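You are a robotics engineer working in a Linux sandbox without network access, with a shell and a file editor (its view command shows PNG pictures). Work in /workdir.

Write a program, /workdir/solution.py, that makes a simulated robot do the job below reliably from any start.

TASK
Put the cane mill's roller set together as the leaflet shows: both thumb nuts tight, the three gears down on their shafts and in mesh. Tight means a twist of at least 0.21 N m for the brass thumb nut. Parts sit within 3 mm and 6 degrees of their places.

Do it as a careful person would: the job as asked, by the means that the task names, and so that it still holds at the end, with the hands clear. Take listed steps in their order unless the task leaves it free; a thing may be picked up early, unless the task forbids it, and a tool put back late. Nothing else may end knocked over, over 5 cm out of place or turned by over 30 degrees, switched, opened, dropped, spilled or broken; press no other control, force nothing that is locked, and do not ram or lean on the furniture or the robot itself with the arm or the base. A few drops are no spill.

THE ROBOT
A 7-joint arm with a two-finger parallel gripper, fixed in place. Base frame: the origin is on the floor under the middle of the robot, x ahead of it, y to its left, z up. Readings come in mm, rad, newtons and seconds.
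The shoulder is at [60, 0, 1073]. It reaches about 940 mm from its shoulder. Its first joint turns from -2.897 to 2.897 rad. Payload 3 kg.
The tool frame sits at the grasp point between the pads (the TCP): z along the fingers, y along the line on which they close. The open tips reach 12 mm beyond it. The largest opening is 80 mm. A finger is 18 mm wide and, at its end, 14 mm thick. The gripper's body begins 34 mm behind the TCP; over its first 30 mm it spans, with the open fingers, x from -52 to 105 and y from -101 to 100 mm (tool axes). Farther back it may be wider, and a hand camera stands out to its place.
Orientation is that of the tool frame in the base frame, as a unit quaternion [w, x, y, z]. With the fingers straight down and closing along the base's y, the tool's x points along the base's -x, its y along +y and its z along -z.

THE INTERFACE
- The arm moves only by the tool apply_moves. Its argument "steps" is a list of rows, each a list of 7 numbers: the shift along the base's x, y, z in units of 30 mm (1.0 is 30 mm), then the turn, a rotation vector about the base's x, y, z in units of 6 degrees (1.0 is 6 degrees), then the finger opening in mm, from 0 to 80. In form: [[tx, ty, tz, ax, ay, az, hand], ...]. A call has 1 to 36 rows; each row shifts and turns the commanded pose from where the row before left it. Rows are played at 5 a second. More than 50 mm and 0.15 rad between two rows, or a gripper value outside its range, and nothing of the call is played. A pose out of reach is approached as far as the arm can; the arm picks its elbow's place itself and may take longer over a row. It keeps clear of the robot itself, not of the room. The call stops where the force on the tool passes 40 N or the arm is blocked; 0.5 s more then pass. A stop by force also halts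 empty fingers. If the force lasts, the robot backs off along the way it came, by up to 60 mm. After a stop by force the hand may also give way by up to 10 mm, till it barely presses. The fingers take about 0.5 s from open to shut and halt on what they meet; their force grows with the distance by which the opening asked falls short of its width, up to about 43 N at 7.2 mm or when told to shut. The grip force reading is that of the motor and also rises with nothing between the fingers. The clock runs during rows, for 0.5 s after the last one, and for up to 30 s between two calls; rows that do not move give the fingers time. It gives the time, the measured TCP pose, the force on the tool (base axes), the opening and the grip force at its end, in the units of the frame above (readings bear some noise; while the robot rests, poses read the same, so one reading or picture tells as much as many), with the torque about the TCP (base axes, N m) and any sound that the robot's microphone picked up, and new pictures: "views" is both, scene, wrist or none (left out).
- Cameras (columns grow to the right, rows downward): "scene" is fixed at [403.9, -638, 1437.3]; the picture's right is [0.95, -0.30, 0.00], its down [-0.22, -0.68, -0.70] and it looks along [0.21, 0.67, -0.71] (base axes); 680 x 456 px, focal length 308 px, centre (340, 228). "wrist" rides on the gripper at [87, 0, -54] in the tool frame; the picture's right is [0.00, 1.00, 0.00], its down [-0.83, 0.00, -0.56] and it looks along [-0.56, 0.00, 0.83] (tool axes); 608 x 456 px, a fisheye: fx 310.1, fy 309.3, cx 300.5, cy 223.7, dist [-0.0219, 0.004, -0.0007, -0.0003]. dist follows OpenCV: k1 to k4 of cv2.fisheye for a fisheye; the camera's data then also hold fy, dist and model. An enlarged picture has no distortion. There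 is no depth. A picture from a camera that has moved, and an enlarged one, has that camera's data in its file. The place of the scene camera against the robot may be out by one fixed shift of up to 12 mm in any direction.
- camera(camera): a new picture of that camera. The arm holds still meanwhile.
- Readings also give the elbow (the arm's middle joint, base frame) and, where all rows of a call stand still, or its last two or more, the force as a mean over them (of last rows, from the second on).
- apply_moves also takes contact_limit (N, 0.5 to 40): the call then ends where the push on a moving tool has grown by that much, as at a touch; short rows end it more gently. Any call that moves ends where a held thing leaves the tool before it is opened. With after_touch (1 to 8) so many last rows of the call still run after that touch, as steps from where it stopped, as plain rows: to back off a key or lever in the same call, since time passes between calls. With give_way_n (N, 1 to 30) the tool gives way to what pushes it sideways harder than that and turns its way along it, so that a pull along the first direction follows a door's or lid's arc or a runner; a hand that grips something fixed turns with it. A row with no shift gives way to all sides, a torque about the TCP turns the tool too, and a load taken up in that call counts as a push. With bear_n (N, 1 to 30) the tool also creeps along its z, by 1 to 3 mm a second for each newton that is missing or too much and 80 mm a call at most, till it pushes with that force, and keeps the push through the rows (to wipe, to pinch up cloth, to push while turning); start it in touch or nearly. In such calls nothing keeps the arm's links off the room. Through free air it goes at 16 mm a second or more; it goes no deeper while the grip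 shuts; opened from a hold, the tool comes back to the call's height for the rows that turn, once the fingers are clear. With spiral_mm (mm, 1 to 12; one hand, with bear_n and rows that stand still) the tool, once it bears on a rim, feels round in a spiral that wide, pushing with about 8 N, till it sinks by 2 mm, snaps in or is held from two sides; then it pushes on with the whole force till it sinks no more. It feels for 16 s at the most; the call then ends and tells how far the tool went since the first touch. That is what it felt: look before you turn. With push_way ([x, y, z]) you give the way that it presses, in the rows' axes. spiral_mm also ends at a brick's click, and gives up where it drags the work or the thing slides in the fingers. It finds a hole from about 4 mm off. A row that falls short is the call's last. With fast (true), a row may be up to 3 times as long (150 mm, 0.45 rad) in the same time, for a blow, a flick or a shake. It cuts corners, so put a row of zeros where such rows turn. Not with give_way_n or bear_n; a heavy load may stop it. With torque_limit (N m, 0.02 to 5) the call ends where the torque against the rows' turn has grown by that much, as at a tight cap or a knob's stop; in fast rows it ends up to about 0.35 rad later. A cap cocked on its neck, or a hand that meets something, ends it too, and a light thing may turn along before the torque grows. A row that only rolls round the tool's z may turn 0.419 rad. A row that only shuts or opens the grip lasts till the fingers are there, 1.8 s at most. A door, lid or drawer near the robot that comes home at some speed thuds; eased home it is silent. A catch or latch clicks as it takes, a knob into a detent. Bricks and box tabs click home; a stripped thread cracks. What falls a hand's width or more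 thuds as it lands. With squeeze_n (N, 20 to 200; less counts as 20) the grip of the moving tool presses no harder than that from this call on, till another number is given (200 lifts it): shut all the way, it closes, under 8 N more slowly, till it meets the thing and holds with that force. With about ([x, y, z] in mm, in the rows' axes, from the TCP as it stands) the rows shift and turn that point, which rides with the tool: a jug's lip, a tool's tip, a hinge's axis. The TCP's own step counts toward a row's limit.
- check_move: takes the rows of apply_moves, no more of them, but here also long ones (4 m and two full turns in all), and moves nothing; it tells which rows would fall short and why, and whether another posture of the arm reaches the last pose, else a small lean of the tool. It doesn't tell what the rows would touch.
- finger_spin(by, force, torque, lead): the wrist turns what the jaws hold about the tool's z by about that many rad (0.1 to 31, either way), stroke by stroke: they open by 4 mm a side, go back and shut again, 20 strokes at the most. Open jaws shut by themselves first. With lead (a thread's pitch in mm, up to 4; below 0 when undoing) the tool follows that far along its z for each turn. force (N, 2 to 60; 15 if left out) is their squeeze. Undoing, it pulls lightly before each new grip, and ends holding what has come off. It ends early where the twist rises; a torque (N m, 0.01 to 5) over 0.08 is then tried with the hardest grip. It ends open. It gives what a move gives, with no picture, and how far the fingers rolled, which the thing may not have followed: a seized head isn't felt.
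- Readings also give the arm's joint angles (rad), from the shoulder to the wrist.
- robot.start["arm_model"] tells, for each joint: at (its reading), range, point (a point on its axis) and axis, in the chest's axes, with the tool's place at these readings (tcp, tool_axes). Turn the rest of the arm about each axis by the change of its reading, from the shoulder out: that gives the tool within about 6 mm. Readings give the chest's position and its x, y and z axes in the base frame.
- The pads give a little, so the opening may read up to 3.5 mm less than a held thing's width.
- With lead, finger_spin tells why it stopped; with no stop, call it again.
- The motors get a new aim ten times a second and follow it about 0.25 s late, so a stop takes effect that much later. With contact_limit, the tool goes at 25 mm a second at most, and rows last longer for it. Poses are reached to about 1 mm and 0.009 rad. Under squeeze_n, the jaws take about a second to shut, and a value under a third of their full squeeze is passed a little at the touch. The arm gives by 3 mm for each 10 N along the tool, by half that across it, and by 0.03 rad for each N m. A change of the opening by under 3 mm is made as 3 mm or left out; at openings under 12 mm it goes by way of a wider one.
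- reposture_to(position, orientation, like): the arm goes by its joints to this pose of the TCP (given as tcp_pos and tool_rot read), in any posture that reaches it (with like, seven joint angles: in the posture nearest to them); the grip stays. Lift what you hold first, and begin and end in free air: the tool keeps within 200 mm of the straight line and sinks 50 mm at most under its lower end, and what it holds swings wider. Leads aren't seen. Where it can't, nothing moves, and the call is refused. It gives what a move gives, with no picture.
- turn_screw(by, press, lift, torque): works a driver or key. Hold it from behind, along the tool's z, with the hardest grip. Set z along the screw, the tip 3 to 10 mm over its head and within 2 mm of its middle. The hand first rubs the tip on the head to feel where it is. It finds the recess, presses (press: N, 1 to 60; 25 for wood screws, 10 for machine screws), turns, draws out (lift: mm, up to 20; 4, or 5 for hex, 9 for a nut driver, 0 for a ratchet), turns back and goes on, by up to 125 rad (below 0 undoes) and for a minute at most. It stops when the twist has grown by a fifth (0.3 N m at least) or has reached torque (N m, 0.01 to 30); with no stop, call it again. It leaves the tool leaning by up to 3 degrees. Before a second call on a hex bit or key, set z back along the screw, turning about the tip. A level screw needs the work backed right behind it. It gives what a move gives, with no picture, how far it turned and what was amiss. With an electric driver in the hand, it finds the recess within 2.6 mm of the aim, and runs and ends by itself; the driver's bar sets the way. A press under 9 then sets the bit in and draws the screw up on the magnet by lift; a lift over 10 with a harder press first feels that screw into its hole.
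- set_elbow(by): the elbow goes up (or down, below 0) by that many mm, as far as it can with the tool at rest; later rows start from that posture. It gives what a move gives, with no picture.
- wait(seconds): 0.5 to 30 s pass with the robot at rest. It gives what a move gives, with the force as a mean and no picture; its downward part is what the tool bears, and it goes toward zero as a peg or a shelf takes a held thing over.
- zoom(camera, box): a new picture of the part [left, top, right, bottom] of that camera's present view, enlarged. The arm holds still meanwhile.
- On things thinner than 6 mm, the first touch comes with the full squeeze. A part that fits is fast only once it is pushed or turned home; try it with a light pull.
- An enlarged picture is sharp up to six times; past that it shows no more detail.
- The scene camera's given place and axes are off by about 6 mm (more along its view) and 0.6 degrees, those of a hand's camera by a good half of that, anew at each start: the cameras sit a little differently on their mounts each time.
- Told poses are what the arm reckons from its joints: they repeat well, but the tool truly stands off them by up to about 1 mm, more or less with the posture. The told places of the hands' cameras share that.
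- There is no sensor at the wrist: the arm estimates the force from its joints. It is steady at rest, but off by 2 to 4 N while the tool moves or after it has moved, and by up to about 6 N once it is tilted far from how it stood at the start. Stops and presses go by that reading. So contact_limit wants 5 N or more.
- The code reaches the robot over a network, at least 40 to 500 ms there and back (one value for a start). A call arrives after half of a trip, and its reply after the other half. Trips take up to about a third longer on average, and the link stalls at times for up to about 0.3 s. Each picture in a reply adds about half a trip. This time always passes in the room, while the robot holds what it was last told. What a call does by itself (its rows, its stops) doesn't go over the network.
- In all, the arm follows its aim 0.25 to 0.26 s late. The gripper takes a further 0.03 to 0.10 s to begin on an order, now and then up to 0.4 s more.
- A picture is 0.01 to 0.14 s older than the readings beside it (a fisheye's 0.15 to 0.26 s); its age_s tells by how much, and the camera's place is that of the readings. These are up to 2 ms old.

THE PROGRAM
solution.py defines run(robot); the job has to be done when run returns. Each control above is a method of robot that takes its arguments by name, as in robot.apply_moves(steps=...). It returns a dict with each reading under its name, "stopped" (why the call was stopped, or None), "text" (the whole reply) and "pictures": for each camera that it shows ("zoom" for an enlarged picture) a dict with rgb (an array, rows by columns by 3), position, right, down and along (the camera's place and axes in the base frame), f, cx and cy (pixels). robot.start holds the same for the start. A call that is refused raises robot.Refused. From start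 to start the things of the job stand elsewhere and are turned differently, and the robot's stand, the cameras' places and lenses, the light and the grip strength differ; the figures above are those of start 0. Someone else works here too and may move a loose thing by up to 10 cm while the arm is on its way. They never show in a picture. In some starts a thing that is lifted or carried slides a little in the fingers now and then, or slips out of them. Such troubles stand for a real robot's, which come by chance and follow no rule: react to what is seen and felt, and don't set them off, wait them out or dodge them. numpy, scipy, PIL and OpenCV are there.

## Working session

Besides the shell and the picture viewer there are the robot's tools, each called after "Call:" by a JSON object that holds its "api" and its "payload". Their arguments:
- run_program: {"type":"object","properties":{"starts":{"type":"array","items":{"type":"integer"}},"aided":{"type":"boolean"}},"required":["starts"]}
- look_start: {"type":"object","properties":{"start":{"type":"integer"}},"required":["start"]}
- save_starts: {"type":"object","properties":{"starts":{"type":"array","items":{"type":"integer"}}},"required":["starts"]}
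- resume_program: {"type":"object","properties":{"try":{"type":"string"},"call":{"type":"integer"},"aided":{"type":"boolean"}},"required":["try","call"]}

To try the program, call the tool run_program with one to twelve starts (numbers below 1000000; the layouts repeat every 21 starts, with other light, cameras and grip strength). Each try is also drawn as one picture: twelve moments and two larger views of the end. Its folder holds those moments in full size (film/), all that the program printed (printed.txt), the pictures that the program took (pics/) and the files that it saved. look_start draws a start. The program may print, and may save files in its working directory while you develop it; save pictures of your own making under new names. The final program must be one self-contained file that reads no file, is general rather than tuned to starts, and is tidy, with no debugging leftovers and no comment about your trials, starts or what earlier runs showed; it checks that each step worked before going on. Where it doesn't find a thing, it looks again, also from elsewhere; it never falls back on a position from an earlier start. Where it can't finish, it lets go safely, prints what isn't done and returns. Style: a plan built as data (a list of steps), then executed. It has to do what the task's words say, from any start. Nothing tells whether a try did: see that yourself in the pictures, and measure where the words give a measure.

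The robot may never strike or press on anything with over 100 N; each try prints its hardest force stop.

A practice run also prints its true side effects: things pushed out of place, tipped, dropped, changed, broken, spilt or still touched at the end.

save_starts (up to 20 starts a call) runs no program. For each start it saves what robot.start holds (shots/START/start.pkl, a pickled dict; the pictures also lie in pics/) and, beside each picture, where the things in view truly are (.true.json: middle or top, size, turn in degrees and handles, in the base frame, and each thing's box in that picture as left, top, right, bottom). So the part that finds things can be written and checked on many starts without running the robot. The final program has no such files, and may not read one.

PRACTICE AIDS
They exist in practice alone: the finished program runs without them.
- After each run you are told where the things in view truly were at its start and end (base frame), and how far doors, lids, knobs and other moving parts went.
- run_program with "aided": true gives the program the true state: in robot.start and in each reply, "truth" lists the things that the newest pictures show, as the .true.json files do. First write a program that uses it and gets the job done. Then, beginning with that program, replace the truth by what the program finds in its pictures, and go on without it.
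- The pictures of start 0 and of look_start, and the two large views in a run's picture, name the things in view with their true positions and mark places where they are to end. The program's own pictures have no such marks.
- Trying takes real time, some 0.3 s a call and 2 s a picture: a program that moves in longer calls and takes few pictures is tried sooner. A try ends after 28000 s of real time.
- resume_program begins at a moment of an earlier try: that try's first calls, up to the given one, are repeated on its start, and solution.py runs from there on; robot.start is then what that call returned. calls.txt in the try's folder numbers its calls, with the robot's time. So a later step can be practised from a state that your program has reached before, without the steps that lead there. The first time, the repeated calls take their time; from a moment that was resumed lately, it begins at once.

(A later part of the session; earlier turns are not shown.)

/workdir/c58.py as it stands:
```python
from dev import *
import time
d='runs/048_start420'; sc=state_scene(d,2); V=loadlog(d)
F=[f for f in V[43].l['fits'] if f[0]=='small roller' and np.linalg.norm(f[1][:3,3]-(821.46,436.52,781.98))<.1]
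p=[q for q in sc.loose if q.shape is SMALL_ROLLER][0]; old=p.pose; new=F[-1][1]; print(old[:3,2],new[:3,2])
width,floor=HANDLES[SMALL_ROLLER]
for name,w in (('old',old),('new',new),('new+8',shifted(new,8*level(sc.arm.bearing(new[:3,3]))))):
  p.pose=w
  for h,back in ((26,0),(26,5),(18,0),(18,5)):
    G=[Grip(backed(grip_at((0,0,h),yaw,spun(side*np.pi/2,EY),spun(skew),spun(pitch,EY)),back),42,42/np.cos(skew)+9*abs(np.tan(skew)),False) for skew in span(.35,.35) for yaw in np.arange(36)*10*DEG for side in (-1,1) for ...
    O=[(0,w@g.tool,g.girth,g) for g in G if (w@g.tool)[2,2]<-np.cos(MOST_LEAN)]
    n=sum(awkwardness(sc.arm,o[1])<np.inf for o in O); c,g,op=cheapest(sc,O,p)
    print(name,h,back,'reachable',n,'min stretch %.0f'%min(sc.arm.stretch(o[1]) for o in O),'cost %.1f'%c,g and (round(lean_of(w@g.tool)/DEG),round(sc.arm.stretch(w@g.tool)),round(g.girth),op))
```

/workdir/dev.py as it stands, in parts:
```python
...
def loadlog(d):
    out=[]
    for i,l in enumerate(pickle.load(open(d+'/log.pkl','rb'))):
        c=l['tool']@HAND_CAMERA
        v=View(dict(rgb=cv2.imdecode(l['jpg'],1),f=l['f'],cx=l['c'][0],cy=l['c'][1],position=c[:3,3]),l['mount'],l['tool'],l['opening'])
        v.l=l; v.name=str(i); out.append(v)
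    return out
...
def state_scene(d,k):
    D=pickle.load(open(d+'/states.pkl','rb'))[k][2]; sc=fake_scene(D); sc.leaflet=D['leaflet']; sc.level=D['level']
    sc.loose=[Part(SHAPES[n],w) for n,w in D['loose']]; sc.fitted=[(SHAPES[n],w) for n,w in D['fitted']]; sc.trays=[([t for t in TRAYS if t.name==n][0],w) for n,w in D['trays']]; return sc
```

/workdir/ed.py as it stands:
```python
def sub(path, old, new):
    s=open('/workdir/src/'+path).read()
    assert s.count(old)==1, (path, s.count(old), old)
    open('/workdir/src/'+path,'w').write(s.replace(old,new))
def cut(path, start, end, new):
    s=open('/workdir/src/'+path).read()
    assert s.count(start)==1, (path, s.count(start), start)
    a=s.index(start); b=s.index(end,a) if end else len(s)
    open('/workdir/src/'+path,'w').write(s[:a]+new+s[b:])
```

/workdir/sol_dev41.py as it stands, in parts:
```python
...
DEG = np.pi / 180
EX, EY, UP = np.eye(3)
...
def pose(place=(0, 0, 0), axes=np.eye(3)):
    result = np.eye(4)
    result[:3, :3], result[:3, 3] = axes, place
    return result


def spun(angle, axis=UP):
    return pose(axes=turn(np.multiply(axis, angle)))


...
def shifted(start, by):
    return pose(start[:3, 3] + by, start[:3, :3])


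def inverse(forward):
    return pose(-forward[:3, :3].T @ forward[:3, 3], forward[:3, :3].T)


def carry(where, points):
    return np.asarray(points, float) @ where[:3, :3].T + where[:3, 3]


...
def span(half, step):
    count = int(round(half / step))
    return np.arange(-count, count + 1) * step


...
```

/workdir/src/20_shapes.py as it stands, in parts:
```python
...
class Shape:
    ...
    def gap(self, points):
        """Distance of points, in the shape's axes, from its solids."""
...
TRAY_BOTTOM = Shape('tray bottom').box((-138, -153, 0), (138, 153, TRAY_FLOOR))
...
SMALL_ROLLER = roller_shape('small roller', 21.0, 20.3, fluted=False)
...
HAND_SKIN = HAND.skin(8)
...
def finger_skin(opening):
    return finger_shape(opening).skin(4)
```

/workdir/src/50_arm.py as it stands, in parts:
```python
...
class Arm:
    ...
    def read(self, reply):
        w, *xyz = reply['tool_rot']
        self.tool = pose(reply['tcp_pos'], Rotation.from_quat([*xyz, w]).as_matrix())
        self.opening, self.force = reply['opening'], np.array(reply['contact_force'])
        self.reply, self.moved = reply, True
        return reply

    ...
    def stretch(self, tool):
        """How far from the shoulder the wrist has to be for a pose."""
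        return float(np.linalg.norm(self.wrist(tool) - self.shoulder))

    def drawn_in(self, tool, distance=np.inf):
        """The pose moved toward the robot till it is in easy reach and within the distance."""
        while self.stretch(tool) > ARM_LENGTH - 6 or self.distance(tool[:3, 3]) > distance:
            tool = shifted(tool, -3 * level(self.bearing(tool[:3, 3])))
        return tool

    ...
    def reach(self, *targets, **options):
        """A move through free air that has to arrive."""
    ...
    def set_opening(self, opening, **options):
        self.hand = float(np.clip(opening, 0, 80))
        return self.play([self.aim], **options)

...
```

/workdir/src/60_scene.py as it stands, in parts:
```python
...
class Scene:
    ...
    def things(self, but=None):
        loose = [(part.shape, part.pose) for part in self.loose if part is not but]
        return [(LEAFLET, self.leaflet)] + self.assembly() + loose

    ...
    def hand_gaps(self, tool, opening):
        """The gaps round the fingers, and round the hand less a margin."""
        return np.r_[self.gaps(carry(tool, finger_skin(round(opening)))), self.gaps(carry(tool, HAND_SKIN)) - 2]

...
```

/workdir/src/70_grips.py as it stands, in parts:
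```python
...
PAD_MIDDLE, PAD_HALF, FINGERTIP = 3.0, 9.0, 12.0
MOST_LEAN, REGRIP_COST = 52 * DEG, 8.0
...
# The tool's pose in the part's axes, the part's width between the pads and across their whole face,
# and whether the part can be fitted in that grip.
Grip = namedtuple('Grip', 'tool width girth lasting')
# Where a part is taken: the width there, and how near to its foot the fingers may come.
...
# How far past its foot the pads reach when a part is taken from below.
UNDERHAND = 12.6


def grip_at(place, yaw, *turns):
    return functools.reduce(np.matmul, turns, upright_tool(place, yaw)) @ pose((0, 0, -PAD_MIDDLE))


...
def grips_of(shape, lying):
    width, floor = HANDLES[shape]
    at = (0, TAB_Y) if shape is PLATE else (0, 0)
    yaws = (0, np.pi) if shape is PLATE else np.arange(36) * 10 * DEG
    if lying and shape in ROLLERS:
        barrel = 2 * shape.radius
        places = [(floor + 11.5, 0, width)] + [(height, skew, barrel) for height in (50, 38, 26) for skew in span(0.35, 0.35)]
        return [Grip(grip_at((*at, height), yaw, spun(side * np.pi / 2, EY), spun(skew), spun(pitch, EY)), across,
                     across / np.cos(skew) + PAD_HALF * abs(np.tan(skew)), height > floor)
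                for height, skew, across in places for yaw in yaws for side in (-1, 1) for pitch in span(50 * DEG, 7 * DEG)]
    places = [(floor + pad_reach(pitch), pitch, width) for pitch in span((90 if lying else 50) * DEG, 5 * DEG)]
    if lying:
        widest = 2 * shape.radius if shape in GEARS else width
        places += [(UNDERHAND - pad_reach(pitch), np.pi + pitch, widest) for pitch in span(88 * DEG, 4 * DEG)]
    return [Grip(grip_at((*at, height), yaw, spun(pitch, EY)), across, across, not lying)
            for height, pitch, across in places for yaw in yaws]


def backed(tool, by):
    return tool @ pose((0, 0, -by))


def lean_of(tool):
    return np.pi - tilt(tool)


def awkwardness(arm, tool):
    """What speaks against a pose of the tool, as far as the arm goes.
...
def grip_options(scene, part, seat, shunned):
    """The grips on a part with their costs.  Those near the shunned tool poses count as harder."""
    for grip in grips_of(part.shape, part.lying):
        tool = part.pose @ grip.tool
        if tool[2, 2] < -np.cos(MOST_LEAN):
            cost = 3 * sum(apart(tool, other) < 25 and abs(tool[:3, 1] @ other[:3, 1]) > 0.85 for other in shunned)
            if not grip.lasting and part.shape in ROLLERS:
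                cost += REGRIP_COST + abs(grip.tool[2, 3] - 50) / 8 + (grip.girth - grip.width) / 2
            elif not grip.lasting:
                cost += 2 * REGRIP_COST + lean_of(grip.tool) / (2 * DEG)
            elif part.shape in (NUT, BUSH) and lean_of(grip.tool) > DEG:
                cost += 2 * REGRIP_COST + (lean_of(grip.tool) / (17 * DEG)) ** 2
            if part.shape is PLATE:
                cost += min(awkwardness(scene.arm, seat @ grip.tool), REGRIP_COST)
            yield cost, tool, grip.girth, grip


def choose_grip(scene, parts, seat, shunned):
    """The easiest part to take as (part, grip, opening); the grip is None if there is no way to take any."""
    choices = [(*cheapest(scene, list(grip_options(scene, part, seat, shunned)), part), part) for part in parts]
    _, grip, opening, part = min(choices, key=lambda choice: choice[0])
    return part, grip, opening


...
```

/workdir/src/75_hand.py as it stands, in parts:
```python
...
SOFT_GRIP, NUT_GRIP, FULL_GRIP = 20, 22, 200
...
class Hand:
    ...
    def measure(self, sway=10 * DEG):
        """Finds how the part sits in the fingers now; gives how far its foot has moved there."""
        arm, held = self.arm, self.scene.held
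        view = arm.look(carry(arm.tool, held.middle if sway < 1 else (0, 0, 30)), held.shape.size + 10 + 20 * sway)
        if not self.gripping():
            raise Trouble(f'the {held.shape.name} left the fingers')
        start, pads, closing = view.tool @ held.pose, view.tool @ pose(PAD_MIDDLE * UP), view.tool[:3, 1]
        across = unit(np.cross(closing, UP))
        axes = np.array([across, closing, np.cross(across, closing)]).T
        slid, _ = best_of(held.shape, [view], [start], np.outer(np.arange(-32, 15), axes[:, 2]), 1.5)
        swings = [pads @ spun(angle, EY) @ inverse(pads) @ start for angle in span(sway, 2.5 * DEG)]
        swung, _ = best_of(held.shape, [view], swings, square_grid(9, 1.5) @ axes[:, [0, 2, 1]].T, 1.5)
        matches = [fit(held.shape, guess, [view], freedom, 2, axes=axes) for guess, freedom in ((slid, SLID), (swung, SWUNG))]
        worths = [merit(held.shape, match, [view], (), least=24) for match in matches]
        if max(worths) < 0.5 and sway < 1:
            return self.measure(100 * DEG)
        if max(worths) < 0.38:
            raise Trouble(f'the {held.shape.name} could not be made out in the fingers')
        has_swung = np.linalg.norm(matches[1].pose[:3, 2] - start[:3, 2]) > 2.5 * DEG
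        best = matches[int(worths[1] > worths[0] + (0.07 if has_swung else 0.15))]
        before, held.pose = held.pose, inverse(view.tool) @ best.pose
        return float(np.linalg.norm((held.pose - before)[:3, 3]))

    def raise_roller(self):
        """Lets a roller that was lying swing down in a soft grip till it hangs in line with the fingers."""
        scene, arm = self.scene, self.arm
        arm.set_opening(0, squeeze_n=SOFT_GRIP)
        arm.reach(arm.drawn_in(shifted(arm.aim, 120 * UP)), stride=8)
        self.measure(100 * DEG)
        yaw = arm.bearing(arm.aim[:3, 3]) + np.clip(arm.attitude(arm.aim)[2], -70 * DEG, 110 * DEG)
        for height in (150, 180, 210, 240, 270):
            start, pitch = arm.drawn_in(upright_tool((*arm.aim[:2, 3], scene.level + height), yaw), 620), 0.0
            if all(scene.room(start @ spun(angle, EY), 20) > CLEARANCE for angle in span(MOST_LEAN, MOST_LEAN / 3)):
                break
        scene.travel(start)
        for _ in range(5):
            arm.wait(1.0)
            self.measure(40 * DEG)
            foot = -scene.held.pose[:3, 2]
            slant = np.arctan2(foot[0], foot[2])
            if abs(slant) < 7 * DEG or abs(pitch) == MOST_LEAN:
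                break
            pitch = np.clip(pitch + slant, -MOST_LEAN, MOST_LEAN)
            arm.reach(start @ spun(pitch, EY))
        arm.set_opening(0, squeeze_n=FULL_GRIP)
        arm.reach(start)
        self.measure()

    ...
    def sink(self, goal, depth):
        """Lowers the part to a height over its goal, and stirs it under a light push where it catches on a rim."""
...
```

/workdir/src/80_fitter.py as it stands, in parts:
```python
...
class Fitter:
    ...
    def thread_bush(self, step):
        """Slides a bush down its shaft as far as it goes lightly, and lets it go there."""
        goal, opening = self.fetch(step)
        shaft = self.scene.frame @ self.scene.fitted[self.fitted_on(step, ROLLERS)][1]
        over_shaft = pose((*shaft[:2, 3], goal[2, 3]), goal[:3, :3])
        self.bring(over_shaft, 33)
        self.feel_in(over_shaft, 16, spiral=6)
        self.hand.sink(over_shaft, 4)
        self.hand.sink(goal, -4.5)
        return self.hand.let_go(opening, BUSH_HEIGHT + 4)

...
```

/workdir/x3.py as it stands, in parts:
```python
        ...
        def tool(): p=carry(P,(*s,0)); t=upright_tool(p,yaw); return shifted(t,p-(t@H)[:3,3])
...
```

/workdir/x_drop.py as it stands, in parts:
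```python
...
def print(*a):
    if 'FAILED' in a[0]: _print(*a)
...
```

```bash
cd /workdir && for s in 410 414 417 418; do echo "--- $s"; grep -n -B5 -A2 "passed its limit" runs/048_start$s/log.txt | cut -c1-175 | head -12; done; for s in 412 413; do echo "--- $s"; grep -B2 -A4 "does not show" runs/048_start$s/log.txt | cut -c1-150; done
```

```text
--- 410
186-t643 v81 stir 2.2
187-t644 v81 play {'contact_limit': 6.5} [614.5 -71.6 874.4] F[1.  0.4 0.1] op31.2 g21  
188-t644 v81 lower to 4.0: [-0.22  0.29  4.93]
189-t646 v81 play {'contact_limit': 6.5} [614.9 -71.5 866.8] F[-0.4  0.9  2.5] op31.2 g21  
190-t646 v81 lower to -4.5: [-0.16  0.12 -2.67]
191:t652 v81 play {'contact_limit': 10} [613.3 -70.9 876. ] F[0.2 0.5 0.4] op20.1 g0  stopped in row 11: the force on the tool passed its limit at 40 N (the readings are from 
192-t654 v82 confirm [ 0.02 -0.25  1.14] tilt 0.0 m0.57
193-t654 v82 carry_out ===== bush of the large roller done; call 413 cpu 65 rss 340 dq 19
--- 414
222-t814 v112 lower to 12.5: [-0.32 -0.17 11.8 ]
223-t816 v112 play {'contact_limit': 6.5} [493.  459.3 874.7] F[ 0.5 -0.4  0.5] op31.1 g29  
224-t816 v112 lower to 4.0: [ 0.08 -0.17  3.6 ]
225-t818 v112 play {'contact_limit': 6.5} [493.  460.7 866.5] F[ 0.7 -0.8  0.3] op31.1 g29  
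226-t818 v112 lower to -4.5: [ 0.04  0.35 -4.6 ]
227:t825 v112 play {'contact_limit': 10} [492.7 460.4 875.3] F[-0.3  0.1  1.6] op20.4 g0  stopped in row 16: the force on the tool passed its limit at 40 N (the readings are f
228-t828 v113 confirm [ 0.09 -0.22  0.05] tilt 0.0 m0.86
229-t828 v113 carry_out ===== bush of the first small roller done; call 496 cpu 142 rss 338 dq 1
--- 417
191-t682 v85 play {'contact_limit': 13} [415.5 570.3 867.3] F[-1.1  2.1  0.3] op31.1 g40  
192-t682 v85 stir 2.2
193-t683 v85 play {'contact_limit': 6.5} [415.3 570.3 866.3] F[-0.7  2.  -0.3] op31.1 g40  
194-t683 v85 lower to -4.5: [ 0.01 -0.03 -3.88]
195-t691 v85 play {'contact_limit': 10} [415.3 570.5 875.2] F[-0.6 -1.2  1.7] op19.9 g0  TOUCH
196:t692 v85 play {} [415.2 570.3 875.4] F[-0.8 -0.2  0.8] op19.9 g0  stopped in row 2: the force on the tool passed its limit at 40 N (the readings are from af
197-t696 v85 play {'contact_limit': 20} [415.3 570.5 920.8] F[-1.4  2.  -2.1] op19.9 g0  
198-t696 v85 recover 
--- 418
229-t740 v94 lower to -4.5: [ 0.41  0.47 -0.93]
230-t744 v94 play {'contact_limit': 13} [715.3 133.6 866.3] F[1.6 0.5 0.1] op31.1 g31  
231-t744 v94 stir 2.2
232-t745 v94 play {'contact_limit': 6.5} [715.3 133.6 866.3] F[1.7 0.7 2. ] op31.1 g32  
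233-t745 v94 lower to -4.5: [-0.22  0.14 -2.93]
234:t752 v94 play {'contact_limit': 10} [716.5 133.5 875.8] F[ 2.  -0.1  0.5] op19.9 g0  stopped in row 12: the force on the tool passed its limit at 40 N (the readings are fr
235-t755 v95 confirm [-0.01 -0.26  0.19] tilt 0.0 m0.84
236-t755 v95 carry_out ===== bush of the second small roller done; call 449 cpu 72 rss 338 dq 0
--- 412
t722 v87 lower to -4.5: [-0.27 -0.35 -4.45]
t730 v87 play {'contact_limit': 10} [515.2 472.3 875.6] F[-1.1  2.1 -0.2] op19.9 g0  TOUCH
t733 v88 confirm TROUBLE the bush does not show on its seat m0.40
t738 v88 play {'contact_limit': 20} [515.2 471.1 974.5] F[-0.9  2.6 -1.7] op19.9 g0  
t738 v88 recover 
t744 v88 play {'contact_limit': 10} [515.5 473.6 875.3] F[-1.8  0.   7.4] op19.9 g0  TOUCH
t747 v89 confirm [-0.1   0.03 -0.35] tilt 0.0 m0.85
--- 413
t650 v86 lower to -4.5: [ 0.18 -0.49 -4.01]
t658 v86 play {'contact_limit': 10} [406.6 537.4 876.1] F[-1.5 -0.7  0.2] op20.1 g0  TOUCH
t661 v87 confirm TROUBLE the bush does not show on its seat m0.33
t666 v87 play {'contact_limit': 20} [406.7 536.9 975.2] F[ 0.1 -0.8 -2.7] op20.1 g0  
t666 v87 recover 
t673 v87 play {'contact_limit': 10} [407.5 537.9 876.3] F[-0.3  0.3  0.7] op19.8 g0  TOUCH
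t675 v88 confirm [0.28 0.08 1.57] tilt 0.0 m0.87
```

```bash
cd /workdir && awk '/===== bush of the first/,/===== bush of the second/' runs/048_start410/log.txt | grep -v " play " | cut -c1-130 | sed 's/^t\([0-9]*\) v\([0-9]*\)/\1 v\2/' | head -64
```

```text
697 v90 carry_out ===== bush of the first small roller done; call 443 cpu 68 rss 340 dq 22
701 v91 sight bush [630.61 -233.20 743.37] yaw -0.3 tilt 0.0 bb/0:0.91 bb/0:0.77 bb/0:0.77
705 v92 sight bush [630.81 -233.24 743.38] yaw -0.3 tilt 0.0 bb/0:0.92 bb/1:0.78 bb/1:0.78
705 v92 approach lean0 tw22 d539 lasting True op46
711 v93 measure [-0.27 -0.11 15.16] slant -0.2 moved 1.07 m0.82,0.82
717 v94 follow_frame [615.01 -51.81 739.36] yaw -179.6 tilt 0.0 sh0.98
717 v95 remeasure [-35.56 -15.70 22.17] yaw 171.2 tilt 0.0 sh1.00
717 v96 measure [-0.27 -0.16 15.16] slant -0.2 moved 0.04 m0.83,0.86
721 v97 measure [-0.27 -0.17 15.13] slant -0.2 moved 0.03 m0.81,0.85
724 v97 lower to 12.5: [-0.17 -0.36 12.  ]
726 v97 lower to 4.0: [ 0.43 -0.16 10.3 ]
729 v97 stir 2.2
730 v97 lower to 4.0: [-0.24  0.24  4.3 ]
732 v97 lower to -4.5: [ 0.52  0.13 -0.7 ]
736 v97 stir 2.2
737 v97 lower to -4.5: [-0.45  0.17 -2.09]
740 v97 stir 3.0
742 v97 lower to -4.5: [-0.08 -0.03 -2.09]
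743 v97 stir 3.8
744 v97 lower to -4.5: [ 0.05  0.07 -2.09]
745 v97 stir 3.0
747 v97 lower to -4.5: [ 0.09  0.37 -2.  ]
748 v97 stir 4.5
749 v97 lower to -4.5: [ 0.32  0.37 -1.99]
753 v97 recover 
756 v98 follow_frame [615.01 -51.86 739.36] yaw -179.6 tilt 0.0 sh0.98
756 v99 remeasure [-35.76 -15.78 22.07] yaw 170.9 tilt 0.0 sh1.00
756 v100 measure [-0.27 -0.15 14.16] slant -0.2 moved 0.97 m0.84,0.85
761 v101 measure [-0.27 -0.13 14.21] slant -0.2 moved 0.05 m0.80,0.81
763 v101 lower to 12.5: [ 0.63  0.39 28.03]
764 v101 lower to 30.0: [-0.24 -0.81 29.63]
765 v102 measure [-0.27 -0.13 14.22] slant -0.2 moved 0.01 m0.80,0.82
767 v102 lower to 12.5: [-0.07  0.09 28.32]
768 v102 lower to 30.3: [ 0.03 -0.91 30.32]
770 v102 lower to 12.5: [-0.14 -0.61 12.22]
772 v102 lower to 4.0: [-0.69 -0.48 11.22]
776 v102 stir 2.2
777 v102 lower to 4.0: [-0.9   0.16  3.42]
779 v102 lower to -4.5: [-1.33 -0.16 -1.08]
780 v102 stir 2.2
781 v102 lower to -4.5: [-1.03  0.04 -1.08]
782 v102 stir 3.0
783 v102 lower to -4.5: [ 0.27  0.04 -1.08]
785 v102 stir 3.8
786 v102 lower to -4.5: [ 0.27  0.24 -1.08]
787 v102 stir 3.0
789 v102 lower to -4.5: [ 0.27  0.24 -1.08]
790 v102 stir 4.5
791 v102 lower to -4.5: [ 0.27  0.34 -1.08]
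795 v102 recover 
805 v103 measure [-0.27  0.01 14.19] slant -0.2 moved 0.14 m0.86,0.86
808 v103 lower to -2.1: [-0.28 -0.43  1.85]
811 v103 set_down 
814 v104 sight bush [654.91 86.58 739.37] yaw 0.1 tilt 0.0 bb/0:0.90 bb/2:0.77 bb/3:0.77
817 v105 sight bush [654.92 86.50 739.39] yaw 0.1 tilt 0.0 bb/0:0.90 bb/0:0.78 bb/0:0.78
817 v105 approach lean0 tw-78 d525 lasting True op46
823 v106 measure [-0.16  0.13 16.36] slant 0.1 moved 0.76 m0.86,0.86
830 v107 follow_frame [615.06 -51.95 739.36] yaw -179.5 tilt 0.0 sh0.88
830 v108 remeasure [-35.94 -15.30 22.02] yaw 170.0 tilt 0.0 sh1.00
830 v109 measure [-0.16 -0.06 16.66] slant 0.1 moved 0.36 m0.85,0.84
835 v110 measure [-0.16 -0.2  16.68] slant 0.1 moved 0.14 m0.83,0.81
838 v110 lower to 12.5: [ 0.32  0.83 11.96]
840 v110 lower to 4.0: [-0.48  0.63  3.76]
842 v110 lower to -4.5: [-0.03 -0.07 -0.04]
```

```bash
cd /workdir && export OMP_NUM_THREADS=1 OPENBLAS_NUM_THREADS=1 && cat >> c58.py <<'E'
print('----')
p.pose=new
G=[(skew,Grip(backed(grip_at((0,0,h),yaw,spun(side*np.pi/2,EY),spun(skew),spun(pitch,EY)),back),42,42/np.cos(skew)+9*abs(np.tan(skew)),False),h,back) for h,back in ((26,0),(26,5)) for skew in span(.35,.35) for yaw in np.arange(36)*10*DEG for side in (-1,1) for pitch in span(50*DEG,7*DEG)]
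k=0
for skew,g,h,back in G:
    t=new@g.tool
    if t[2,2]<-np.cos(MOST_LEAN) and awkwardness(sc.arm,t)<np.inf:
        k+=1
        if k%4: continue
        out=[]
        for nm,P in (('fing',carry(t,finger_skin(round(g.girth+7)))),('hand',carry(t,HAND_SKIN))):
            a=[(round(s.gap(carry(inverse(w),P)).min(),1),s.name) for s,w in sc.things()+sc.trays+[(TRAY_BOTTOM,w) for _,w in sc.trays]]+[(round(P[:,2].min()-sc.level,1),'table')]
            out.append((nm,float(min(a)[0]),min(a)[1]))
        print(h,back,'skew %.2f lean %d d%.0f'%(skew,lean_of(t)/DEG,sc.arm.stretch(t)),out)
E
python3 c58.py | sed -n '/----/,$p'
```

```text
----
26 0 skew -0.35 lean 40 d719 [('fing', 0.0, 'roller tray'), ('hand', -7.8, 'table')]
26 0 skew -0.35 lean 49 d716 [('fing', -3.8, 'table'), ('hand', -24.3, 'table')]
26 0 skew 0.00 lean 48 d715 [('fing', -1.0, 'table'), ('hand', -22.0, 'table')]
26 0 skew 0.00 lean 39 d719 [('fing', 0.0, 'roller tray'), ('hand', -4.7, 'table')]
26 0 skew 0.35 lean 43 d717 [('fing', 0.9, 'small roller'), ('hand', -3.4, 'table')]
26 5 skew -0.35 lean 46 d711 [('fing', 0.0, 'roller tray'), ('hand', -15.6, 'table')]
26 5 skew -0.35 lean 40 d715 [('fing', 0.0, 'roller tray'), ('hand', -3.6, 'table')]
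26 5 skew -0.35 lean 40 d715 [('fing', 0.0, 'roller tray'), ('hand', -3.6, 'table')]
26 5 skew 0.00 lean 48 d711 [('fing', 0.0, 'roller tray'), ('hand', -18.7, 'table')]
26 5 skew 0.00 lean 43 d716 [('fing', 0.0, 'roller tray'), ('hand', -10.2, 'table')]
26 5 skew 0.35 lean 50 d718 [('fing', -1.2, 'table'), ('hand', -23.6, 'table')]
26 5 skew 0.35 lean 48 d711 [('fing', 2.6, 'small roller'), ('hand', -7.8, 'table')]
26 5 skew 0.35 lean 36 d719 [('fing', 2.2, 'small roller'), ('hand', 0.0, 'roller tray')]
```

```bash
cd /workdir && export OMP_NUM_THREADS=1 OPENBLAS_NUM_THREADS=1 && python3 - <<'E'
from ed import *
sub('70_grips.py',"""# and whether the part can be fitted in that grip.
Grip = namedtuple('Grip', 'tool width girth lasting')""","""# whether the part can be fitted in that grip, and by how much the fingers stop short of a full hold.
Grip = namedtuple('Grip', 'tool width girth lasting short', defaults=(0,))""")
cut('70_grips.py',"""        barrel = 2 * shape.radius
""","""    places = [(floor + pad_reach""","""        places = [(floor + 11.5, 0, width, 0)] + [
            (height, skew, 2 * shape.radius, short) for height, short in BARREL_GRIPS for skew in span(0.35, 0.35)]
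        turns = list(itertools.product(yaws, (-np.pi / 2, np.pi / 2), span(50 * DEG, 7 * DEG)))
        return [Grip(backed(grip_at((*at, height), yaw, spun(side, EY), spun(skew), spun(pitch, EY)), short), across,
                     across / np.cos(skew) + PAD_HALF * abs(np.tan(skew)), height > floor, short)
                for height, skew, across, short in places for yaw, side, pitch in turns]
""")
sub('70_grips.py',"""UNDERHAND = 12.6
""","""UNDERHAND = 12.6
# Where a lying roller is taken by its barrel if its shaft is out of reach, and how far short the fingers stop there.
BARREL_GRIPS = ((50, 0), (38, 0), (26, 0), (18, 5))
""")
sub('70_grips.py',"(grip.girth - grip.width) / 2\n","(grip.girth - grip.width) / 2 + 3 * grip.short\n")
cut('75_hand.py',"""    def raise_roller(self):""","""        self.measure(100 * DEG)
        yaw""",'''    def raise_roller(self):
        """Tips a lying roller up over its foot, then lets it swing in a soft grip till it hangs in line with the fingers."""
        scene, arm = self.scene, self.arm
        arm.set_opening(0, squeeze_n=SOFT_GRIP)
        toward_foot = -(arm.aim @ scene.held.pose)[:3, 2] * (1, 1, 0)
        for lead in (55, 25, 0):
            way = [arm.drawn_in(shifted(arm.aim, share * lead * toward_foot + rise * UP))
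                   for share, rise in ((0.4, 45), (1, 75), (1, 110))]
            if all(scene.hand_gaps(tool, self.grip.width).min() > 10 for tool in way):
                break
        arm.reach(*way, stride=8)
''')
sub('80_fitter.py',"""        self.hand.sink(goal, -4.5)
""","""        self.hand.sink(goal, max(-4.5, FINGERTIP - self.scene.held.pose[2, 3] - 0.5))
""")
sub('80_fitter.py',"Slides a bush down its shaft as far as it goes lightly, and lets it go there.","Slides a bush down its shaft and into the plate as far as the fingertips allow, and lets it go there.")
E
python3 - <<'E'
exec(open('/workdir/dev.py').read())
sc=state_scene('runs/048_start420',2); V=loadlog('runs/048_start420')
p=[q for q in sc.loose if q.shape is SMALL_ROLLER][0]
for w in (p.pose,[f for f in V[43].l['fits'] if f[0]=='small roller' and np.linalg.norm(f[1][:3,3]-(821.46,436.52,781.98))<.1][-1][1]):
    p.pose=w; _,g,op=choose_grip(sc,[p],sc.frame,[]); print(g and (g.short,g.tool[2,3].round(),round(lean_of(w@g.tool)/DEG),op))
E
./build.sh x_dev.py x_log.py; python3 -c "print([(s,s%21) for s in (609,610,612,613,622,623,624,625,626,618)])"
```

```text
(0, np.float64(24.0), 36, np.float64(61.99594415558062))
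(5, np.float64(13.0), 33, np.float64(61.99594415558062))
2258 solution.py
[(609, 0), (610, 1), (612, 3), (613, 4), (622, 13), (623, 14), (624, 15), (625, 16), (626, 17), (618, 9)]
```

Call:
{"api": "run_program", "payload": {"starts": [609,610,612,613,618,622,623,624,625,626]}}

```text
start 609: the program ran to its end; ended at 869 s after 554 calls; force stops 0; side effects: none; picture: runs/049_start609/film.png
truly, at the start (base frame, mm): cane mill frame middle [690.0, -3.0, 800.0], turned -175.0 degrees; large mill roller middle [611.0, 259.0, 803.0], turned -151.0 degrees; brass bush middle [629.0, -222.0, 751.0], turned 4.0 degrees; large gear middle [563.0, -312.0, 755.0], turned -86.0 degrees; small mill roller middle [821.0, 493.0, 766.0], turned 170.0 degrees; brass bush middle [635.0, -307.0, 751.0], turned 4.0 degrees; small gear middle [557.0, -225.0, 755.0], turned -69.0 degrees; small mill roller middle [694.0, 434.0, 803.0], turned -177.0 degrees; brass bush middle [642.0, -391.0, 751.0], turned 4.0 degrees; small gear middle [570.0, -400.0, 755.0], turned -52.0 degrees; bearing plate middle [721.0, -305.0, 771.0], turned 105.0 degrees; brass thumb nut middle [742.0, 324.0, 753.0], turned 76.0 degrees; brass thumb nut middle [697.0, 376.0, 753.0], turned -29.0 degrees; roller tray middle [708.0, 323.0, 748.0], turned -92.0 degrees
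truly, at the end (base frame, mm): cane mill frame middle [689.0, -3.0, 800.0], turned -175.0 degrees; large gear middle [691.0, -21.0, 875.0], turned -86.0 degrees; small mill roller middle [724.0, 17.0, 822.0], turned 98.0 degrees; small gear middle [724.0, 18.0, 875.0], turned -84.0 degrees; small mill roller middle [652.0, 11.0, 822.0], turned -178.0 degrees; brass bush middle [724.0, 17.0, 856.0], turned 19.0 degrees; small gear middle [652.0, 11.0, 875.0], turned 3.0 degrees; bearing plate middle [689.0, 0.0, 863.0], turned -176.0 degrees; brass thumb nut middle [599.0, -10.0, 863.0], turned 166.0 degrees; brass thumb nut middle [779.0, 5.0, 863.0], turned 64.0 degrees
The roller set is assembled.

start 610: the program ran to its end; ended at 1603 s after 809 calls; force stops 0; side effects: none; picture: runs/049_start610/film.png
truly, at the start (base frame, mm): cane mill frame middle [664.0, -57.0, 800.0], turned -27.0 degrees; large mill roller middle [701.0, 64.0, 767.0], turned -159.0 degrees; brass bush middle [636.0, -266.0, 751.0], turned 2.0 degrees; large gear middle [567.0, -354.0, 755.0], turned -88.0 degrees; small mill roller middle [699.0, 389.0, 803.0], turned 89.0 degrees; brass bush middle [639.0, -351.0, 751.0], turned 2.0 degrees; small gear middle [564.0, -266.0, 755.0], turned -71.0 degrees; small mill roller middle [717.0, 150.0, 803.0], turned -173.0 degrees; brass bush middle [642.0, -436.0, 751.0], turned 2.0 degrees; small gear middle [570.0, -442.0, 755.0], turned -54.0 degrees; bearing plate middle [747.0, -442.0, 770.0], turned -141.0 degrees; brass thumb nut middle [589.0, 360.0, 753.0], turned -174.0 degrees; brass thumb nut middle [696.0, 263.0, 753.0], turned -131.0 degrees
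truly, at the end (base frame, mm): cane mill frame middle [662.0, -59.0, 800.0], turned -28.0 degrees; large mill roller middle [670.0, -42.0, 822.0], turned 59.0 degrees; brass bush middle [685.0, -91.0, 856.0], turned -21.0 degrees; large gear middle [670.0, -42.0, 875.0], turned -27.0 degrees; small mill roller middle [685.0, -90.0, 822.0], turned 64.0 degrees; brass bush middle [622.0, -57.0, 856.0], turned -31.0 degrees; small gear middle [686.0, -91.0, 875.0], turned -29.0 degrees; small mill roller middle [623.0, -57.0, 822.0], turned -113.0 degrees; small gear middle [623.0, -58.0, 875.0], turned -26.0 degrees; bearing plate middle [660.0, -61.0, 863.0], turned -27.0 degrees; brass thumb nut middle [582.0, -18.0, 863.0], turned -106.0 degrees; brass thumb nut middle [741.0, -101.0, 863.0], turned -28.0 degrees
first small roller: the small roller was not where it had been
second small roller: the fingers did not get round the small roller
second small roller: the fingers did not get round the small roller
second small roller: the arm was stopped: stopped in row 16: the held thing left the tool; the commanded pose is now the measured one
second small roller: the fingers did not get round the small roller
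bearing plate: the arm was stopped: stopped in row 6: the held thing left the tool; the commanded pose is now the measured one
bush of the first small roller: the bush was not where it had been
The roller set is assembled.

start 612: the program ran to its end; ended at 1102 s after 600 calls; force stops 0; side effects: none; picture: runs/049_start612/film.png
truly, at the start (base frame, mm): cane mill frame middle [493.0, 527.0, 800.0], turned 127.0 degrees; large mill roller middle [282.0, 440.0, 767.0], turned 43.0 degrees; brass bush middle [615.0, 375.0, 751.0], turned -166.0 degrees; large gear middle [563.0, 164.0, 755.0], turned -47.0 degrees; small mill roller middle [120.0, 864.0, 766.0], turned -142.0 degrees; brass bush middle [616.0, 213.0, 751.0], turned 43.0 degrees; small gear middle [503.0, 228.0, 755.0], turned -30.0 degrees; small mill roller middle [170.0, 668.0, 803.0], turned 60.0 degrees; brass bush middle [674.0, 151.0, 751.0], turned 43.0 degrees; small gear middle [607.0, 93.0, 755.0], turned -132.0 degrees; bearing plate middle [723.0, 266.0, 771.0], turned -114.0 degrees; brass thumb nut middle [272.0, 602.0, 753.0], turned -110.0 degrees; brass thumb nut middle [-4.0, 720.0, 749.0], turned 170.0 degrees; gear tray middle [637.0, 234.0, 748.0], turned -47.0 degrees
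truly, at the end (base frame, mm): cane mill frame middle [493.0, 527.0, 800.0], turned 127.0 degrees; large mill roller middle [479.0, 515.0, 822.0], turned -53.0 degrees; brass bush middle [529.0, 508.0, 856.0], turned -178.0 degrees; large gear middle [479.0, 516.0, 875.0], turned -53.0 degrees; small mill roller middle [529.0, 507.0, 822.0], turned -145.0 degrees; brass bush middle [486.0, 565.0, 856.0], turned 130.0 degrees; small gear middle [529.0, 508.0, 875.0], turned 36.0 degrees; small mill roller middle [486.0, 565.0, 822.0], turned 36.0 degrees; small gear middle [486.0, 565.0, 875.0], turned -143.0 degrees; bearing plate middle [496.0, 529.0, 863.0], turned 127.0 degrees; brass thumb nut middle [548.0, 455.0, 863.0], turned -48.0 degrees; brass thumb nut middle [440.0, 600.0, 863.0], turned -106.0 degrees
The roller set is assembled.

start 613: the program ran to its end; ended at 1125 s after 622 calls; force stops 0; side effects: none; picture: runs/049_start613/film.png
truly, at the start (base frame, mm): cane mill frame middle [769.0, 150.0, 800.0], turned 69.0 degrees; large mill roller middle [560.0, 102.0, 799.0], turned 92.0 degrees; brass bush middle [630.0, -68.0, 751.0], turned 0.0 degrees; large gear middle [558.0, -153.0, 755.0], turned -90.0 degrees; small mill roller middle [768.0, 543.0, 803.0], turned -41.0 degrees; brass bush middle [635.0, -186.0, 751.0], turned 82.0 degrees; small gear middle [558.0, -65.0, 755.0], turned -73.0 degrees; small mill roller middle [573.0, 656.0, 761.0], turned 4.0 degrees; brass bush middle [630.0, -238.0, 751.0], turned 0.0 degrees; small gear middle [558.0, -241.0, 755.0], turned -56.0 degrees; bearing plate middle [779.0, -168.0, 770.0], turned -160.0 degrees; brass thumb nut middle [512.0, 529.0, 753.0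], turned -2.0 degrees; brass thumb nut middle [717.0, 357.0, 753.0], turned -29.0 degrees; gear tray middle [660.0, -153.0, 748.0], turned -90.0 degrees
truly, at the end (base frame, mm): cane mill frame middle [768.0, 149.0, 800.0], turned 69.0 degrees; large mill roller middle [751.0, 157.0, 822.0], turned 71.0 degrees; large gear middle [751.0, 156.0, 875.0], turned -111.0 degrees; small mill roller middle [797.0, 176.0, 822.0], turned -21.0 degrees; brass bush middle [797.0, 176.0, 856.0], turned 120.0 degrees; small gear middle [771.0, 109.0, 875.0], turned -23.0 degrees; small mill roller middle [771.0, 109.0, 822.0], turned -24.0 degrees; brass bush middle [771.0, 109.0, 856.0], turned 69.0 degrees; small gear middle [797.0, 177.0, 875.0], turned -23.0 degrees; bearing plate middle [771.0, 147.0, 863.0], turned 69.0 degrees; brass thumb nut middle [737.0, 65.0, 863.0], turned 137.0 degrees; brass thumb nut middle [802.0, 233.0, 863.0], turned 80.0 degrees; gear tray middle [660.0, -153.0, 748.0], turned -90.0 degrees
second small gear: the small gear was not where it had been
The roller set is assembled.

start 618: the program ran to its end; ended at 910 s after 591 calls; force stops 0; side effects: none; picture: runs/049_start618/film.png
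truly, at the start (base frame, mm): cane mill frame middle [380.0, 515.0, 800.0], turned 57.0 degrees; large mill roller middle [154.0, 635.0, 803.0], turned 48.0 degrees; brass bush middle [467.0, 369.0, 751.0], turned 41.0 degrees; large gear middle [468.0, 257.0, 755.0], turned -49.0 degrees; small mill roller middle [327.0, 749.0, 766.0], turned -115.0 degrees; brass bush middle [523.0, 304.0, 751.0], turned 41.0 degrees; small gear middle [411.0, 324.0, 755.0], turned -32.0 degrees; small mill roller middle [203.0, 845.0, 803.0], turned 42.0 degrees; brass bush middle [592.0, 222.0, 751.0], turned -64.0 degrees; small gear middle [523.0, 165.0, 755.0], turned 162.0 degrees; bearing plate middle [637.0, 381.0, 770.0], turned 66.0 degrees; brass thumb nut middle [14.0, 812.0, 753.0], turned -178.0 degrees; brass thumb nut middle [216.0, 712.0, 753.0], turned 37.0 degrees; gear tray middle [546.0, 324.0, 748.0], turned -49.0 degrees
truly, at the end (base frame, mm): cane mill frame middle [381.0, 513.0, 800.0], turned 57.0 degrees; large mill roller middle [366.0, 523.0, 822.0], turned 56.0 degrees; brass bush middle [376.0, 473.0, 856.0], turned -1.0 degrees; large gear middle [366.0, 523.0, 875.0], turned -33.0 degrees; small mill roller middle [376.0, 473.0, 822.0], turned 146.0 degrees; small gear middle [415.0, 535.0, 875.0], turned 58.0 degrees; small mill roller middle [415.0, 534.0, 822.0], turned -30.0 degrees; small gear middle [376.0, 474.0, 875.0], turned 58.0 degrees; bearing plate middle [384.0, 511.0, 863.0], turned 57.0 degrees; brass thumb nut middle [333.0, 437.0, 863.0], turned -83.0 degrees; brass thumb nut middle [431.0, 588.0, 863.0], turned 101.0 degrees; gear tray middle [546.0, 324.0, 748.0], turned -49.0 degrees
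The roller set is assembled.

start 622: the program ran to its end; ended at 965 s after 584 calls; force stops 0; side effects: none; picture: runs/049_start622/film.png
truly, at the start (base frame, mm): cane mill frame middle [532.0, 467.0, 800.0], turned 74.0 degrees; large mill roller middle [290.0, 468.0, 803.0], turned 161.0 degrees; brass bush middle [651.0, 265.0, 751.0], turned 37.0 degrees; large gear middle [645.0, 153.0, 755.0], turned -53.0 degrees; small mill roller middle [320.0, 591.0, 778.0], turned 137.0 degrees; brass bush middle [703.0, 197.0, 751.0], turned 37.0 degrees; small gear middle [592.0, 223.0, 755.0], turned -36.0 degrees; small mill roller middle [248.0, 783.0, 803.0], turned 19.0 degrees; brass bush middle [754.0, 129.0, 751.0], turned 37.0 degrees; small gear middle [710.0, 85.0, 755.0], turned 106.0 degrees; bearing plate middle [813.0, 197.0, 771.0], turned -57.0 degrees; brass thumb nut middle [165.0, 749.0, 749.0], turned -74.0 degrees; brass thumb nut middle [322.0, 681.0, 753.0], turned 146.0 degrees; gear tray middle [727.0, 215.0, 748.0], turned -53.0 degrees
truly, at the end (base frame, mm): cane mill frame middle [526.0, 444.0, 800.0], turned 72.0 degrees; large mill roller middle [508.0, 450.0, 822.0], turned 160.0 degrees; brass bush middle [531.0, 404.0, 856.0], turned 61.0 degrees; large gear middle [509.0, 450.0, 875.0], turned -19.0 degrees; small gear middle [554.0, 473.0, 875.0], turned -17.0 degrees; small mill roller middle [531.0, 405.0, 822.0], turned -18.0 degrees; small gear middle [531.0, 404.0, 875.0], turned 73.0 degrees; bearing plate middle [529.0, 442.0, 863.0], turned 72.0 degrees; brass thumb nut middle [555.0, 530.0, 863.0], turned -45.0 degrees; brass thumb nut middle [499.0, 358.0, 863.0], turned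 -156.0 degrees
first thumb nut: the wrist was stopped: stopped in row 8: the held thing left the tool; the commanded pose is now the measured one
first thumb nut: the nut does not show on its stud
The roller set is assembled.

start 623: the program ran to its end; ended at 1224 s after 694 calls; force stops 0; side effects: none; picture: runs/049_start623/film.png
truly, at the start (base frame, mm): cane mill frame middle [400.0, 554.0, 800.0], turned -152.0 degrees; large mill roller middle [237.0, 520.0, 767.0], turned 165.0 degrees; brass bush middle [642.0, 127.0, 747.0], turned 58.0 degrees; large gear middle [504.0, 221.0, 755.0], turned -45.0 degrees; small mill roller middle [77.0, 817.0, 803.0], turned 132.0 degrees; brass bush middle [555.0, 272.0, 751.0], turned 45.0 degrees; small gear middle [442.0, 284.0, 755.0], turned -28.0 degrees; small mill roller middle [209.0, 705.0, 803.0], turned -130.0 degrees; brass bush middle [589.0, 190.0, 751.0], turned -144.0 degrees; small gear middle [553.0, 140.0, 755.0], turned 33.0 degrees; bearing plate middle [696.0, 213.0, 769.0], turned 132.0 degrees; brass thumb nut middle [51.0, 767.0, 753.0], turned -138.0 degrees; brass thumb nut middle [192.0, 809.0, 753.0], turned -5.0 degrees
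truly, at the end (base frame, mm): cane mill frame middle [399.0, 553.0, 800.0], turned -152.0 degrees; large mill roller middle [409.0, 537.0, 822.0], turned -153.0 degrees; brass bush middle [360.0, 551.0, 856.0], turned 110.0 degrees; large gear middle [409.0, 537.0, 875.0], turned 29.0 degrees; small mill roller middle [423.0, 585.0, 822.0], turned 94.0 degrees; small gear middle [255.0, 631.0, 751.0], turned 178.0 degrees; small mill roller middle [360.0, 551.0, 822.0], turned -150.0 degrees; brass bush middle [423.0, 586.0, 856.0], turned 139.0 degrees; small gear middle [360.0, 551.0, 875.0], turned 118.0 degrees; bearing plate middle [398.0, 556.0, 863.0], turned -152.0 degrees; brass thumb nut middle [320.0, 512.0, 863.0], turned -46.0 degrees; brass thumb nut middle [478.0, 597.0, 863.0], turned 100.0 degrees; gear tray middle [576.0, 293.0, 748.0], turned -45.0 degrees
bush of the first small roller: the bush was not where it had been
second small gear: the arm was stopped: stopped in row 18: the held thing left the tool; the commanded pose is now the measured one
second small gear: the arm fell short of a pose
second small gear: the arm fell short of a pose
second small gear: the arm fell short of a pose
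second small gear: the arm fell short of a pose
second small gear: the arm fell short of a pose
second small gear: the arm fell short of a pose
second small gear: the arm fell short of a pose
take the hand clear: the arm fell short of a pose
take the hand clear: the arm fell short of a pose
Not done: second small gear

start 624: the program ran to its end; ended at 1063 s after 654 calls; force stops 0; side effects: none; picture: runs/049_start624/film.png
truly, at the start (base frame, mm): cane mill frame middle [491.0, 500.0, 800.0], turned -61.0 degrees; large mill roller middle [350.0, 451.0, 767.0], turned 48.0 degrees; brass bush middle [602.0, 278.0, 751.0], turned 46.0 degrees; large gear middle [613.0, 167.0, 755.0], turned -44.0 degrees; small mill roller middle [212.0, 796.0, 765.0], turned 125.0 degrees; brass bush middle [656.0, 244.0, 751.0], turned -20.0 degrees; small gear middle [548.0, 219.0, 755.0], turned 109.0 degrees; small mill roller middle [305.0, 817.0, 765.0], turned 23.0 degrees; brass bush middle [724.0, 160.0, 751.0], turned 46.0 degrees; small gear middle [677.0, 106.0, 755.0], turned -10.0 degrees; bearing plate middle [786.0, 195.0, 770.0], turned -63.0 degrees; brass thumb nut middle [148.0, 749.0, 753.0], turned -91.0 degrees; brass thumb nut middle [275.0, 715.0, 753.0], turned -168.0 degrees; gear tray middle [684.0, 240.0, 748.0], turned -44.0 degrees
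truly, at the end (base frame, mm): cane mill frame middle [490.0, 499.0, 800.0], turned -61.0 degrees; large mill roller middle [506.0, 509.0, 822.0], turned -63.0 degrees; large gear middle [507.0, 509.0, 875.0], turned 29.0 degrees; small mill roller middle [492.0, 459.0, 822.0], turned 118.0 degrees; brass bush middle [492.0, 459.0, 856.0], turned -42.0 degrees; small gear middle [457.0, 523.0, 875.0], turned 118.0 degrees; small mill roller middle [457.0, 522.0, 822.0], turned 30.0 degrees; brass bush middle [457.0, 523.0, 856.0], turned 56.0 degrees; small gear middle [492.0, 459.0, 875.0], turned -61.0 degrees; bearing plate middle [487.0, 498.0, 863.0], turned -61.0 degrees; brass thumb nut middle [446.0, 577.0, 863.0], turned -30.0 degrees; brass thumb nut middle [532.0, 419.0, 863.0], turned -72.0 degrees
second small roller: the fingers did not get round the small roller
The roller set is assembled.

start 625: the program ran to its end; ended at 1141 s after 585 calls; force stops 0; side effects: none; picture: runs/049_start625/film.png
truly, at the start (base frame, mm): cane mill frame middle [617.0, -411.0, 800.0], turned -167.0 degrees; large mill roller middle [533.0, -215.0, 767.0], turned -42.0 degrees; brass bush middle [399.0, -508.0, 751.0], turned -54.0 degrees; large gear middle [288.0, -499.0, 755.0], turned -144.0 degrees; small mill roller middle [912.0, -210.0, 803.0], turned -4.0 degrees; brass bush middle [330.0, -557.0, 751.0], turned -54.0 degrees; small gear middle [360.0, -448.0, 755.0], turned -127.0 degrees; small mill roller middle [770.0, -276.0, 803.0], turned 19.0 degrees; brass bush middle [261.0, -607.0, 751.0], turned -54.0 degrees; small gear middle [209.0, -573.0, 755.0], turned 46.0 degrees; bearing plate middle [373.0,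 -683.0, 771.0], turned 13.0 degrees; brass thumb nut middle [805.0, -140.0, 753.0], turned -169.0 degrees; brass thumb nut middle [874.0, -56.0, 753.0], turned 60.0 degrees; gear tray middle [347.0, -582.0, 748.0], turned -144.0 degrees
truly, at the end (base frame, mm): cane mill frame middle [616.0, -411.0, 800.0], turned -167.0 degrees; large mill roller middle [620.0, -430.0, 822.0], turned 11.0 degrees; brass bush middle [647.0, -388.0, 856.0], turned -12.0 degrees; large gear middle [620.0, -430.0, 875.0], turned -78.0 degrees; small mill roller middle [647.0, -387.0, 822.0], turned -76.0 degrees; brass bush middle [577.0, -402.0, 856.0], turned -1.0 degrees; small gear middle [577.0, -402.0, 875.0], turned -167.0 degrees; small mill roller middle [577.0, -402.0, 822.0], turned 11.0 degrees; small gear middle [647.0, -387.0, 875.0], turned 103.0 degrees; bearing plate middle [615.0, -409.0, 863.0], turned -167.0 degrees; brass thumb nut middle [528.0, -430.0, 863.0], turned -76.0 degrees; brass thumb nut middle [703.0, -391.0, 863.0], turned 126.0 degrees
The roller set is assembled.

start 626: the program ran to its end; ended at 938 s after 554 calls; force stops 0; side effects: none; picture: runs/049_start626/film.png
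truly, at the start (base frame, mm): cane mill frame middle [774.0, 62.0, 800.0], turned -162.0 degrees; large mill roller middle [559.0, 129.0, 799.0], turned 77.0 degrees; brass bush middle [724.0, -160.0, 751.0], turned 158.0 degrees; large gear middle [610.0, -262.0, 755.0], turned -97.0 degrees; small mill roller middle [667.0, 576.0, 761.0], turned 8.0 degrees; brass bush middle [682.0, -271.0, 751.0], turned -7.0 degrees; small gear middle [621.0, -174.0, 755.0], turned -80.0 degrees; small mill roller middle [784.0, 477.0, 803.0], turned -110.0 degrees; brass bush middle [671.0, -355.0, 751.0], turned -7.0 degrees; small gear middle [600.0, -349.0, 755.0], turned -63.0 degrees; bearing plate middle [810.0, -336.0, 770.0], turned 138.0 degrees; brass thumb nut middle [582.0, 387.0, 753.0], turned -93.0 degrees; brass thumb nut middle [693.0, 399.0, 753.0], turned 104.0 degrees
truly, at the end (base frame, mm): cane mill frame middle [773.0, 63.0, 800.0], turned -162.0 degrees; large mill roller middle [780.0, 45.0, 822.0], turned 106.0 degrees; brass bush middle [803.0, 91.0, 856.0], turned 95.0 degrees; large gear middle [780.0, 45.0, 875.0], turned 17.0 degrees; small mill roller middle [803.0, 91.0, 822.0], turned 17.0 degrees; small gear middle [803.0, 91.0, 875.0], turned 19.0 degrees; small mill roller middle [734.0, 68.0, 822.0], turned -160.0 degrees; brass bush middle [734.0, 68.0, 856.0], turned 21.0 degrees; small gear middle [734.0, 68.0, 875.0], turned 19.0 degrees; bearing plate middle [773.0, 66.0, 863.0], turned -162.0 degrees; brass thumb nut middle [687.0, 37.0, 863.0], turned 44.0 degrees; brass thumb nut middle [859.0, 91.0, 863.0], turned -156.0 degrees
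The roller set is assembled.
```

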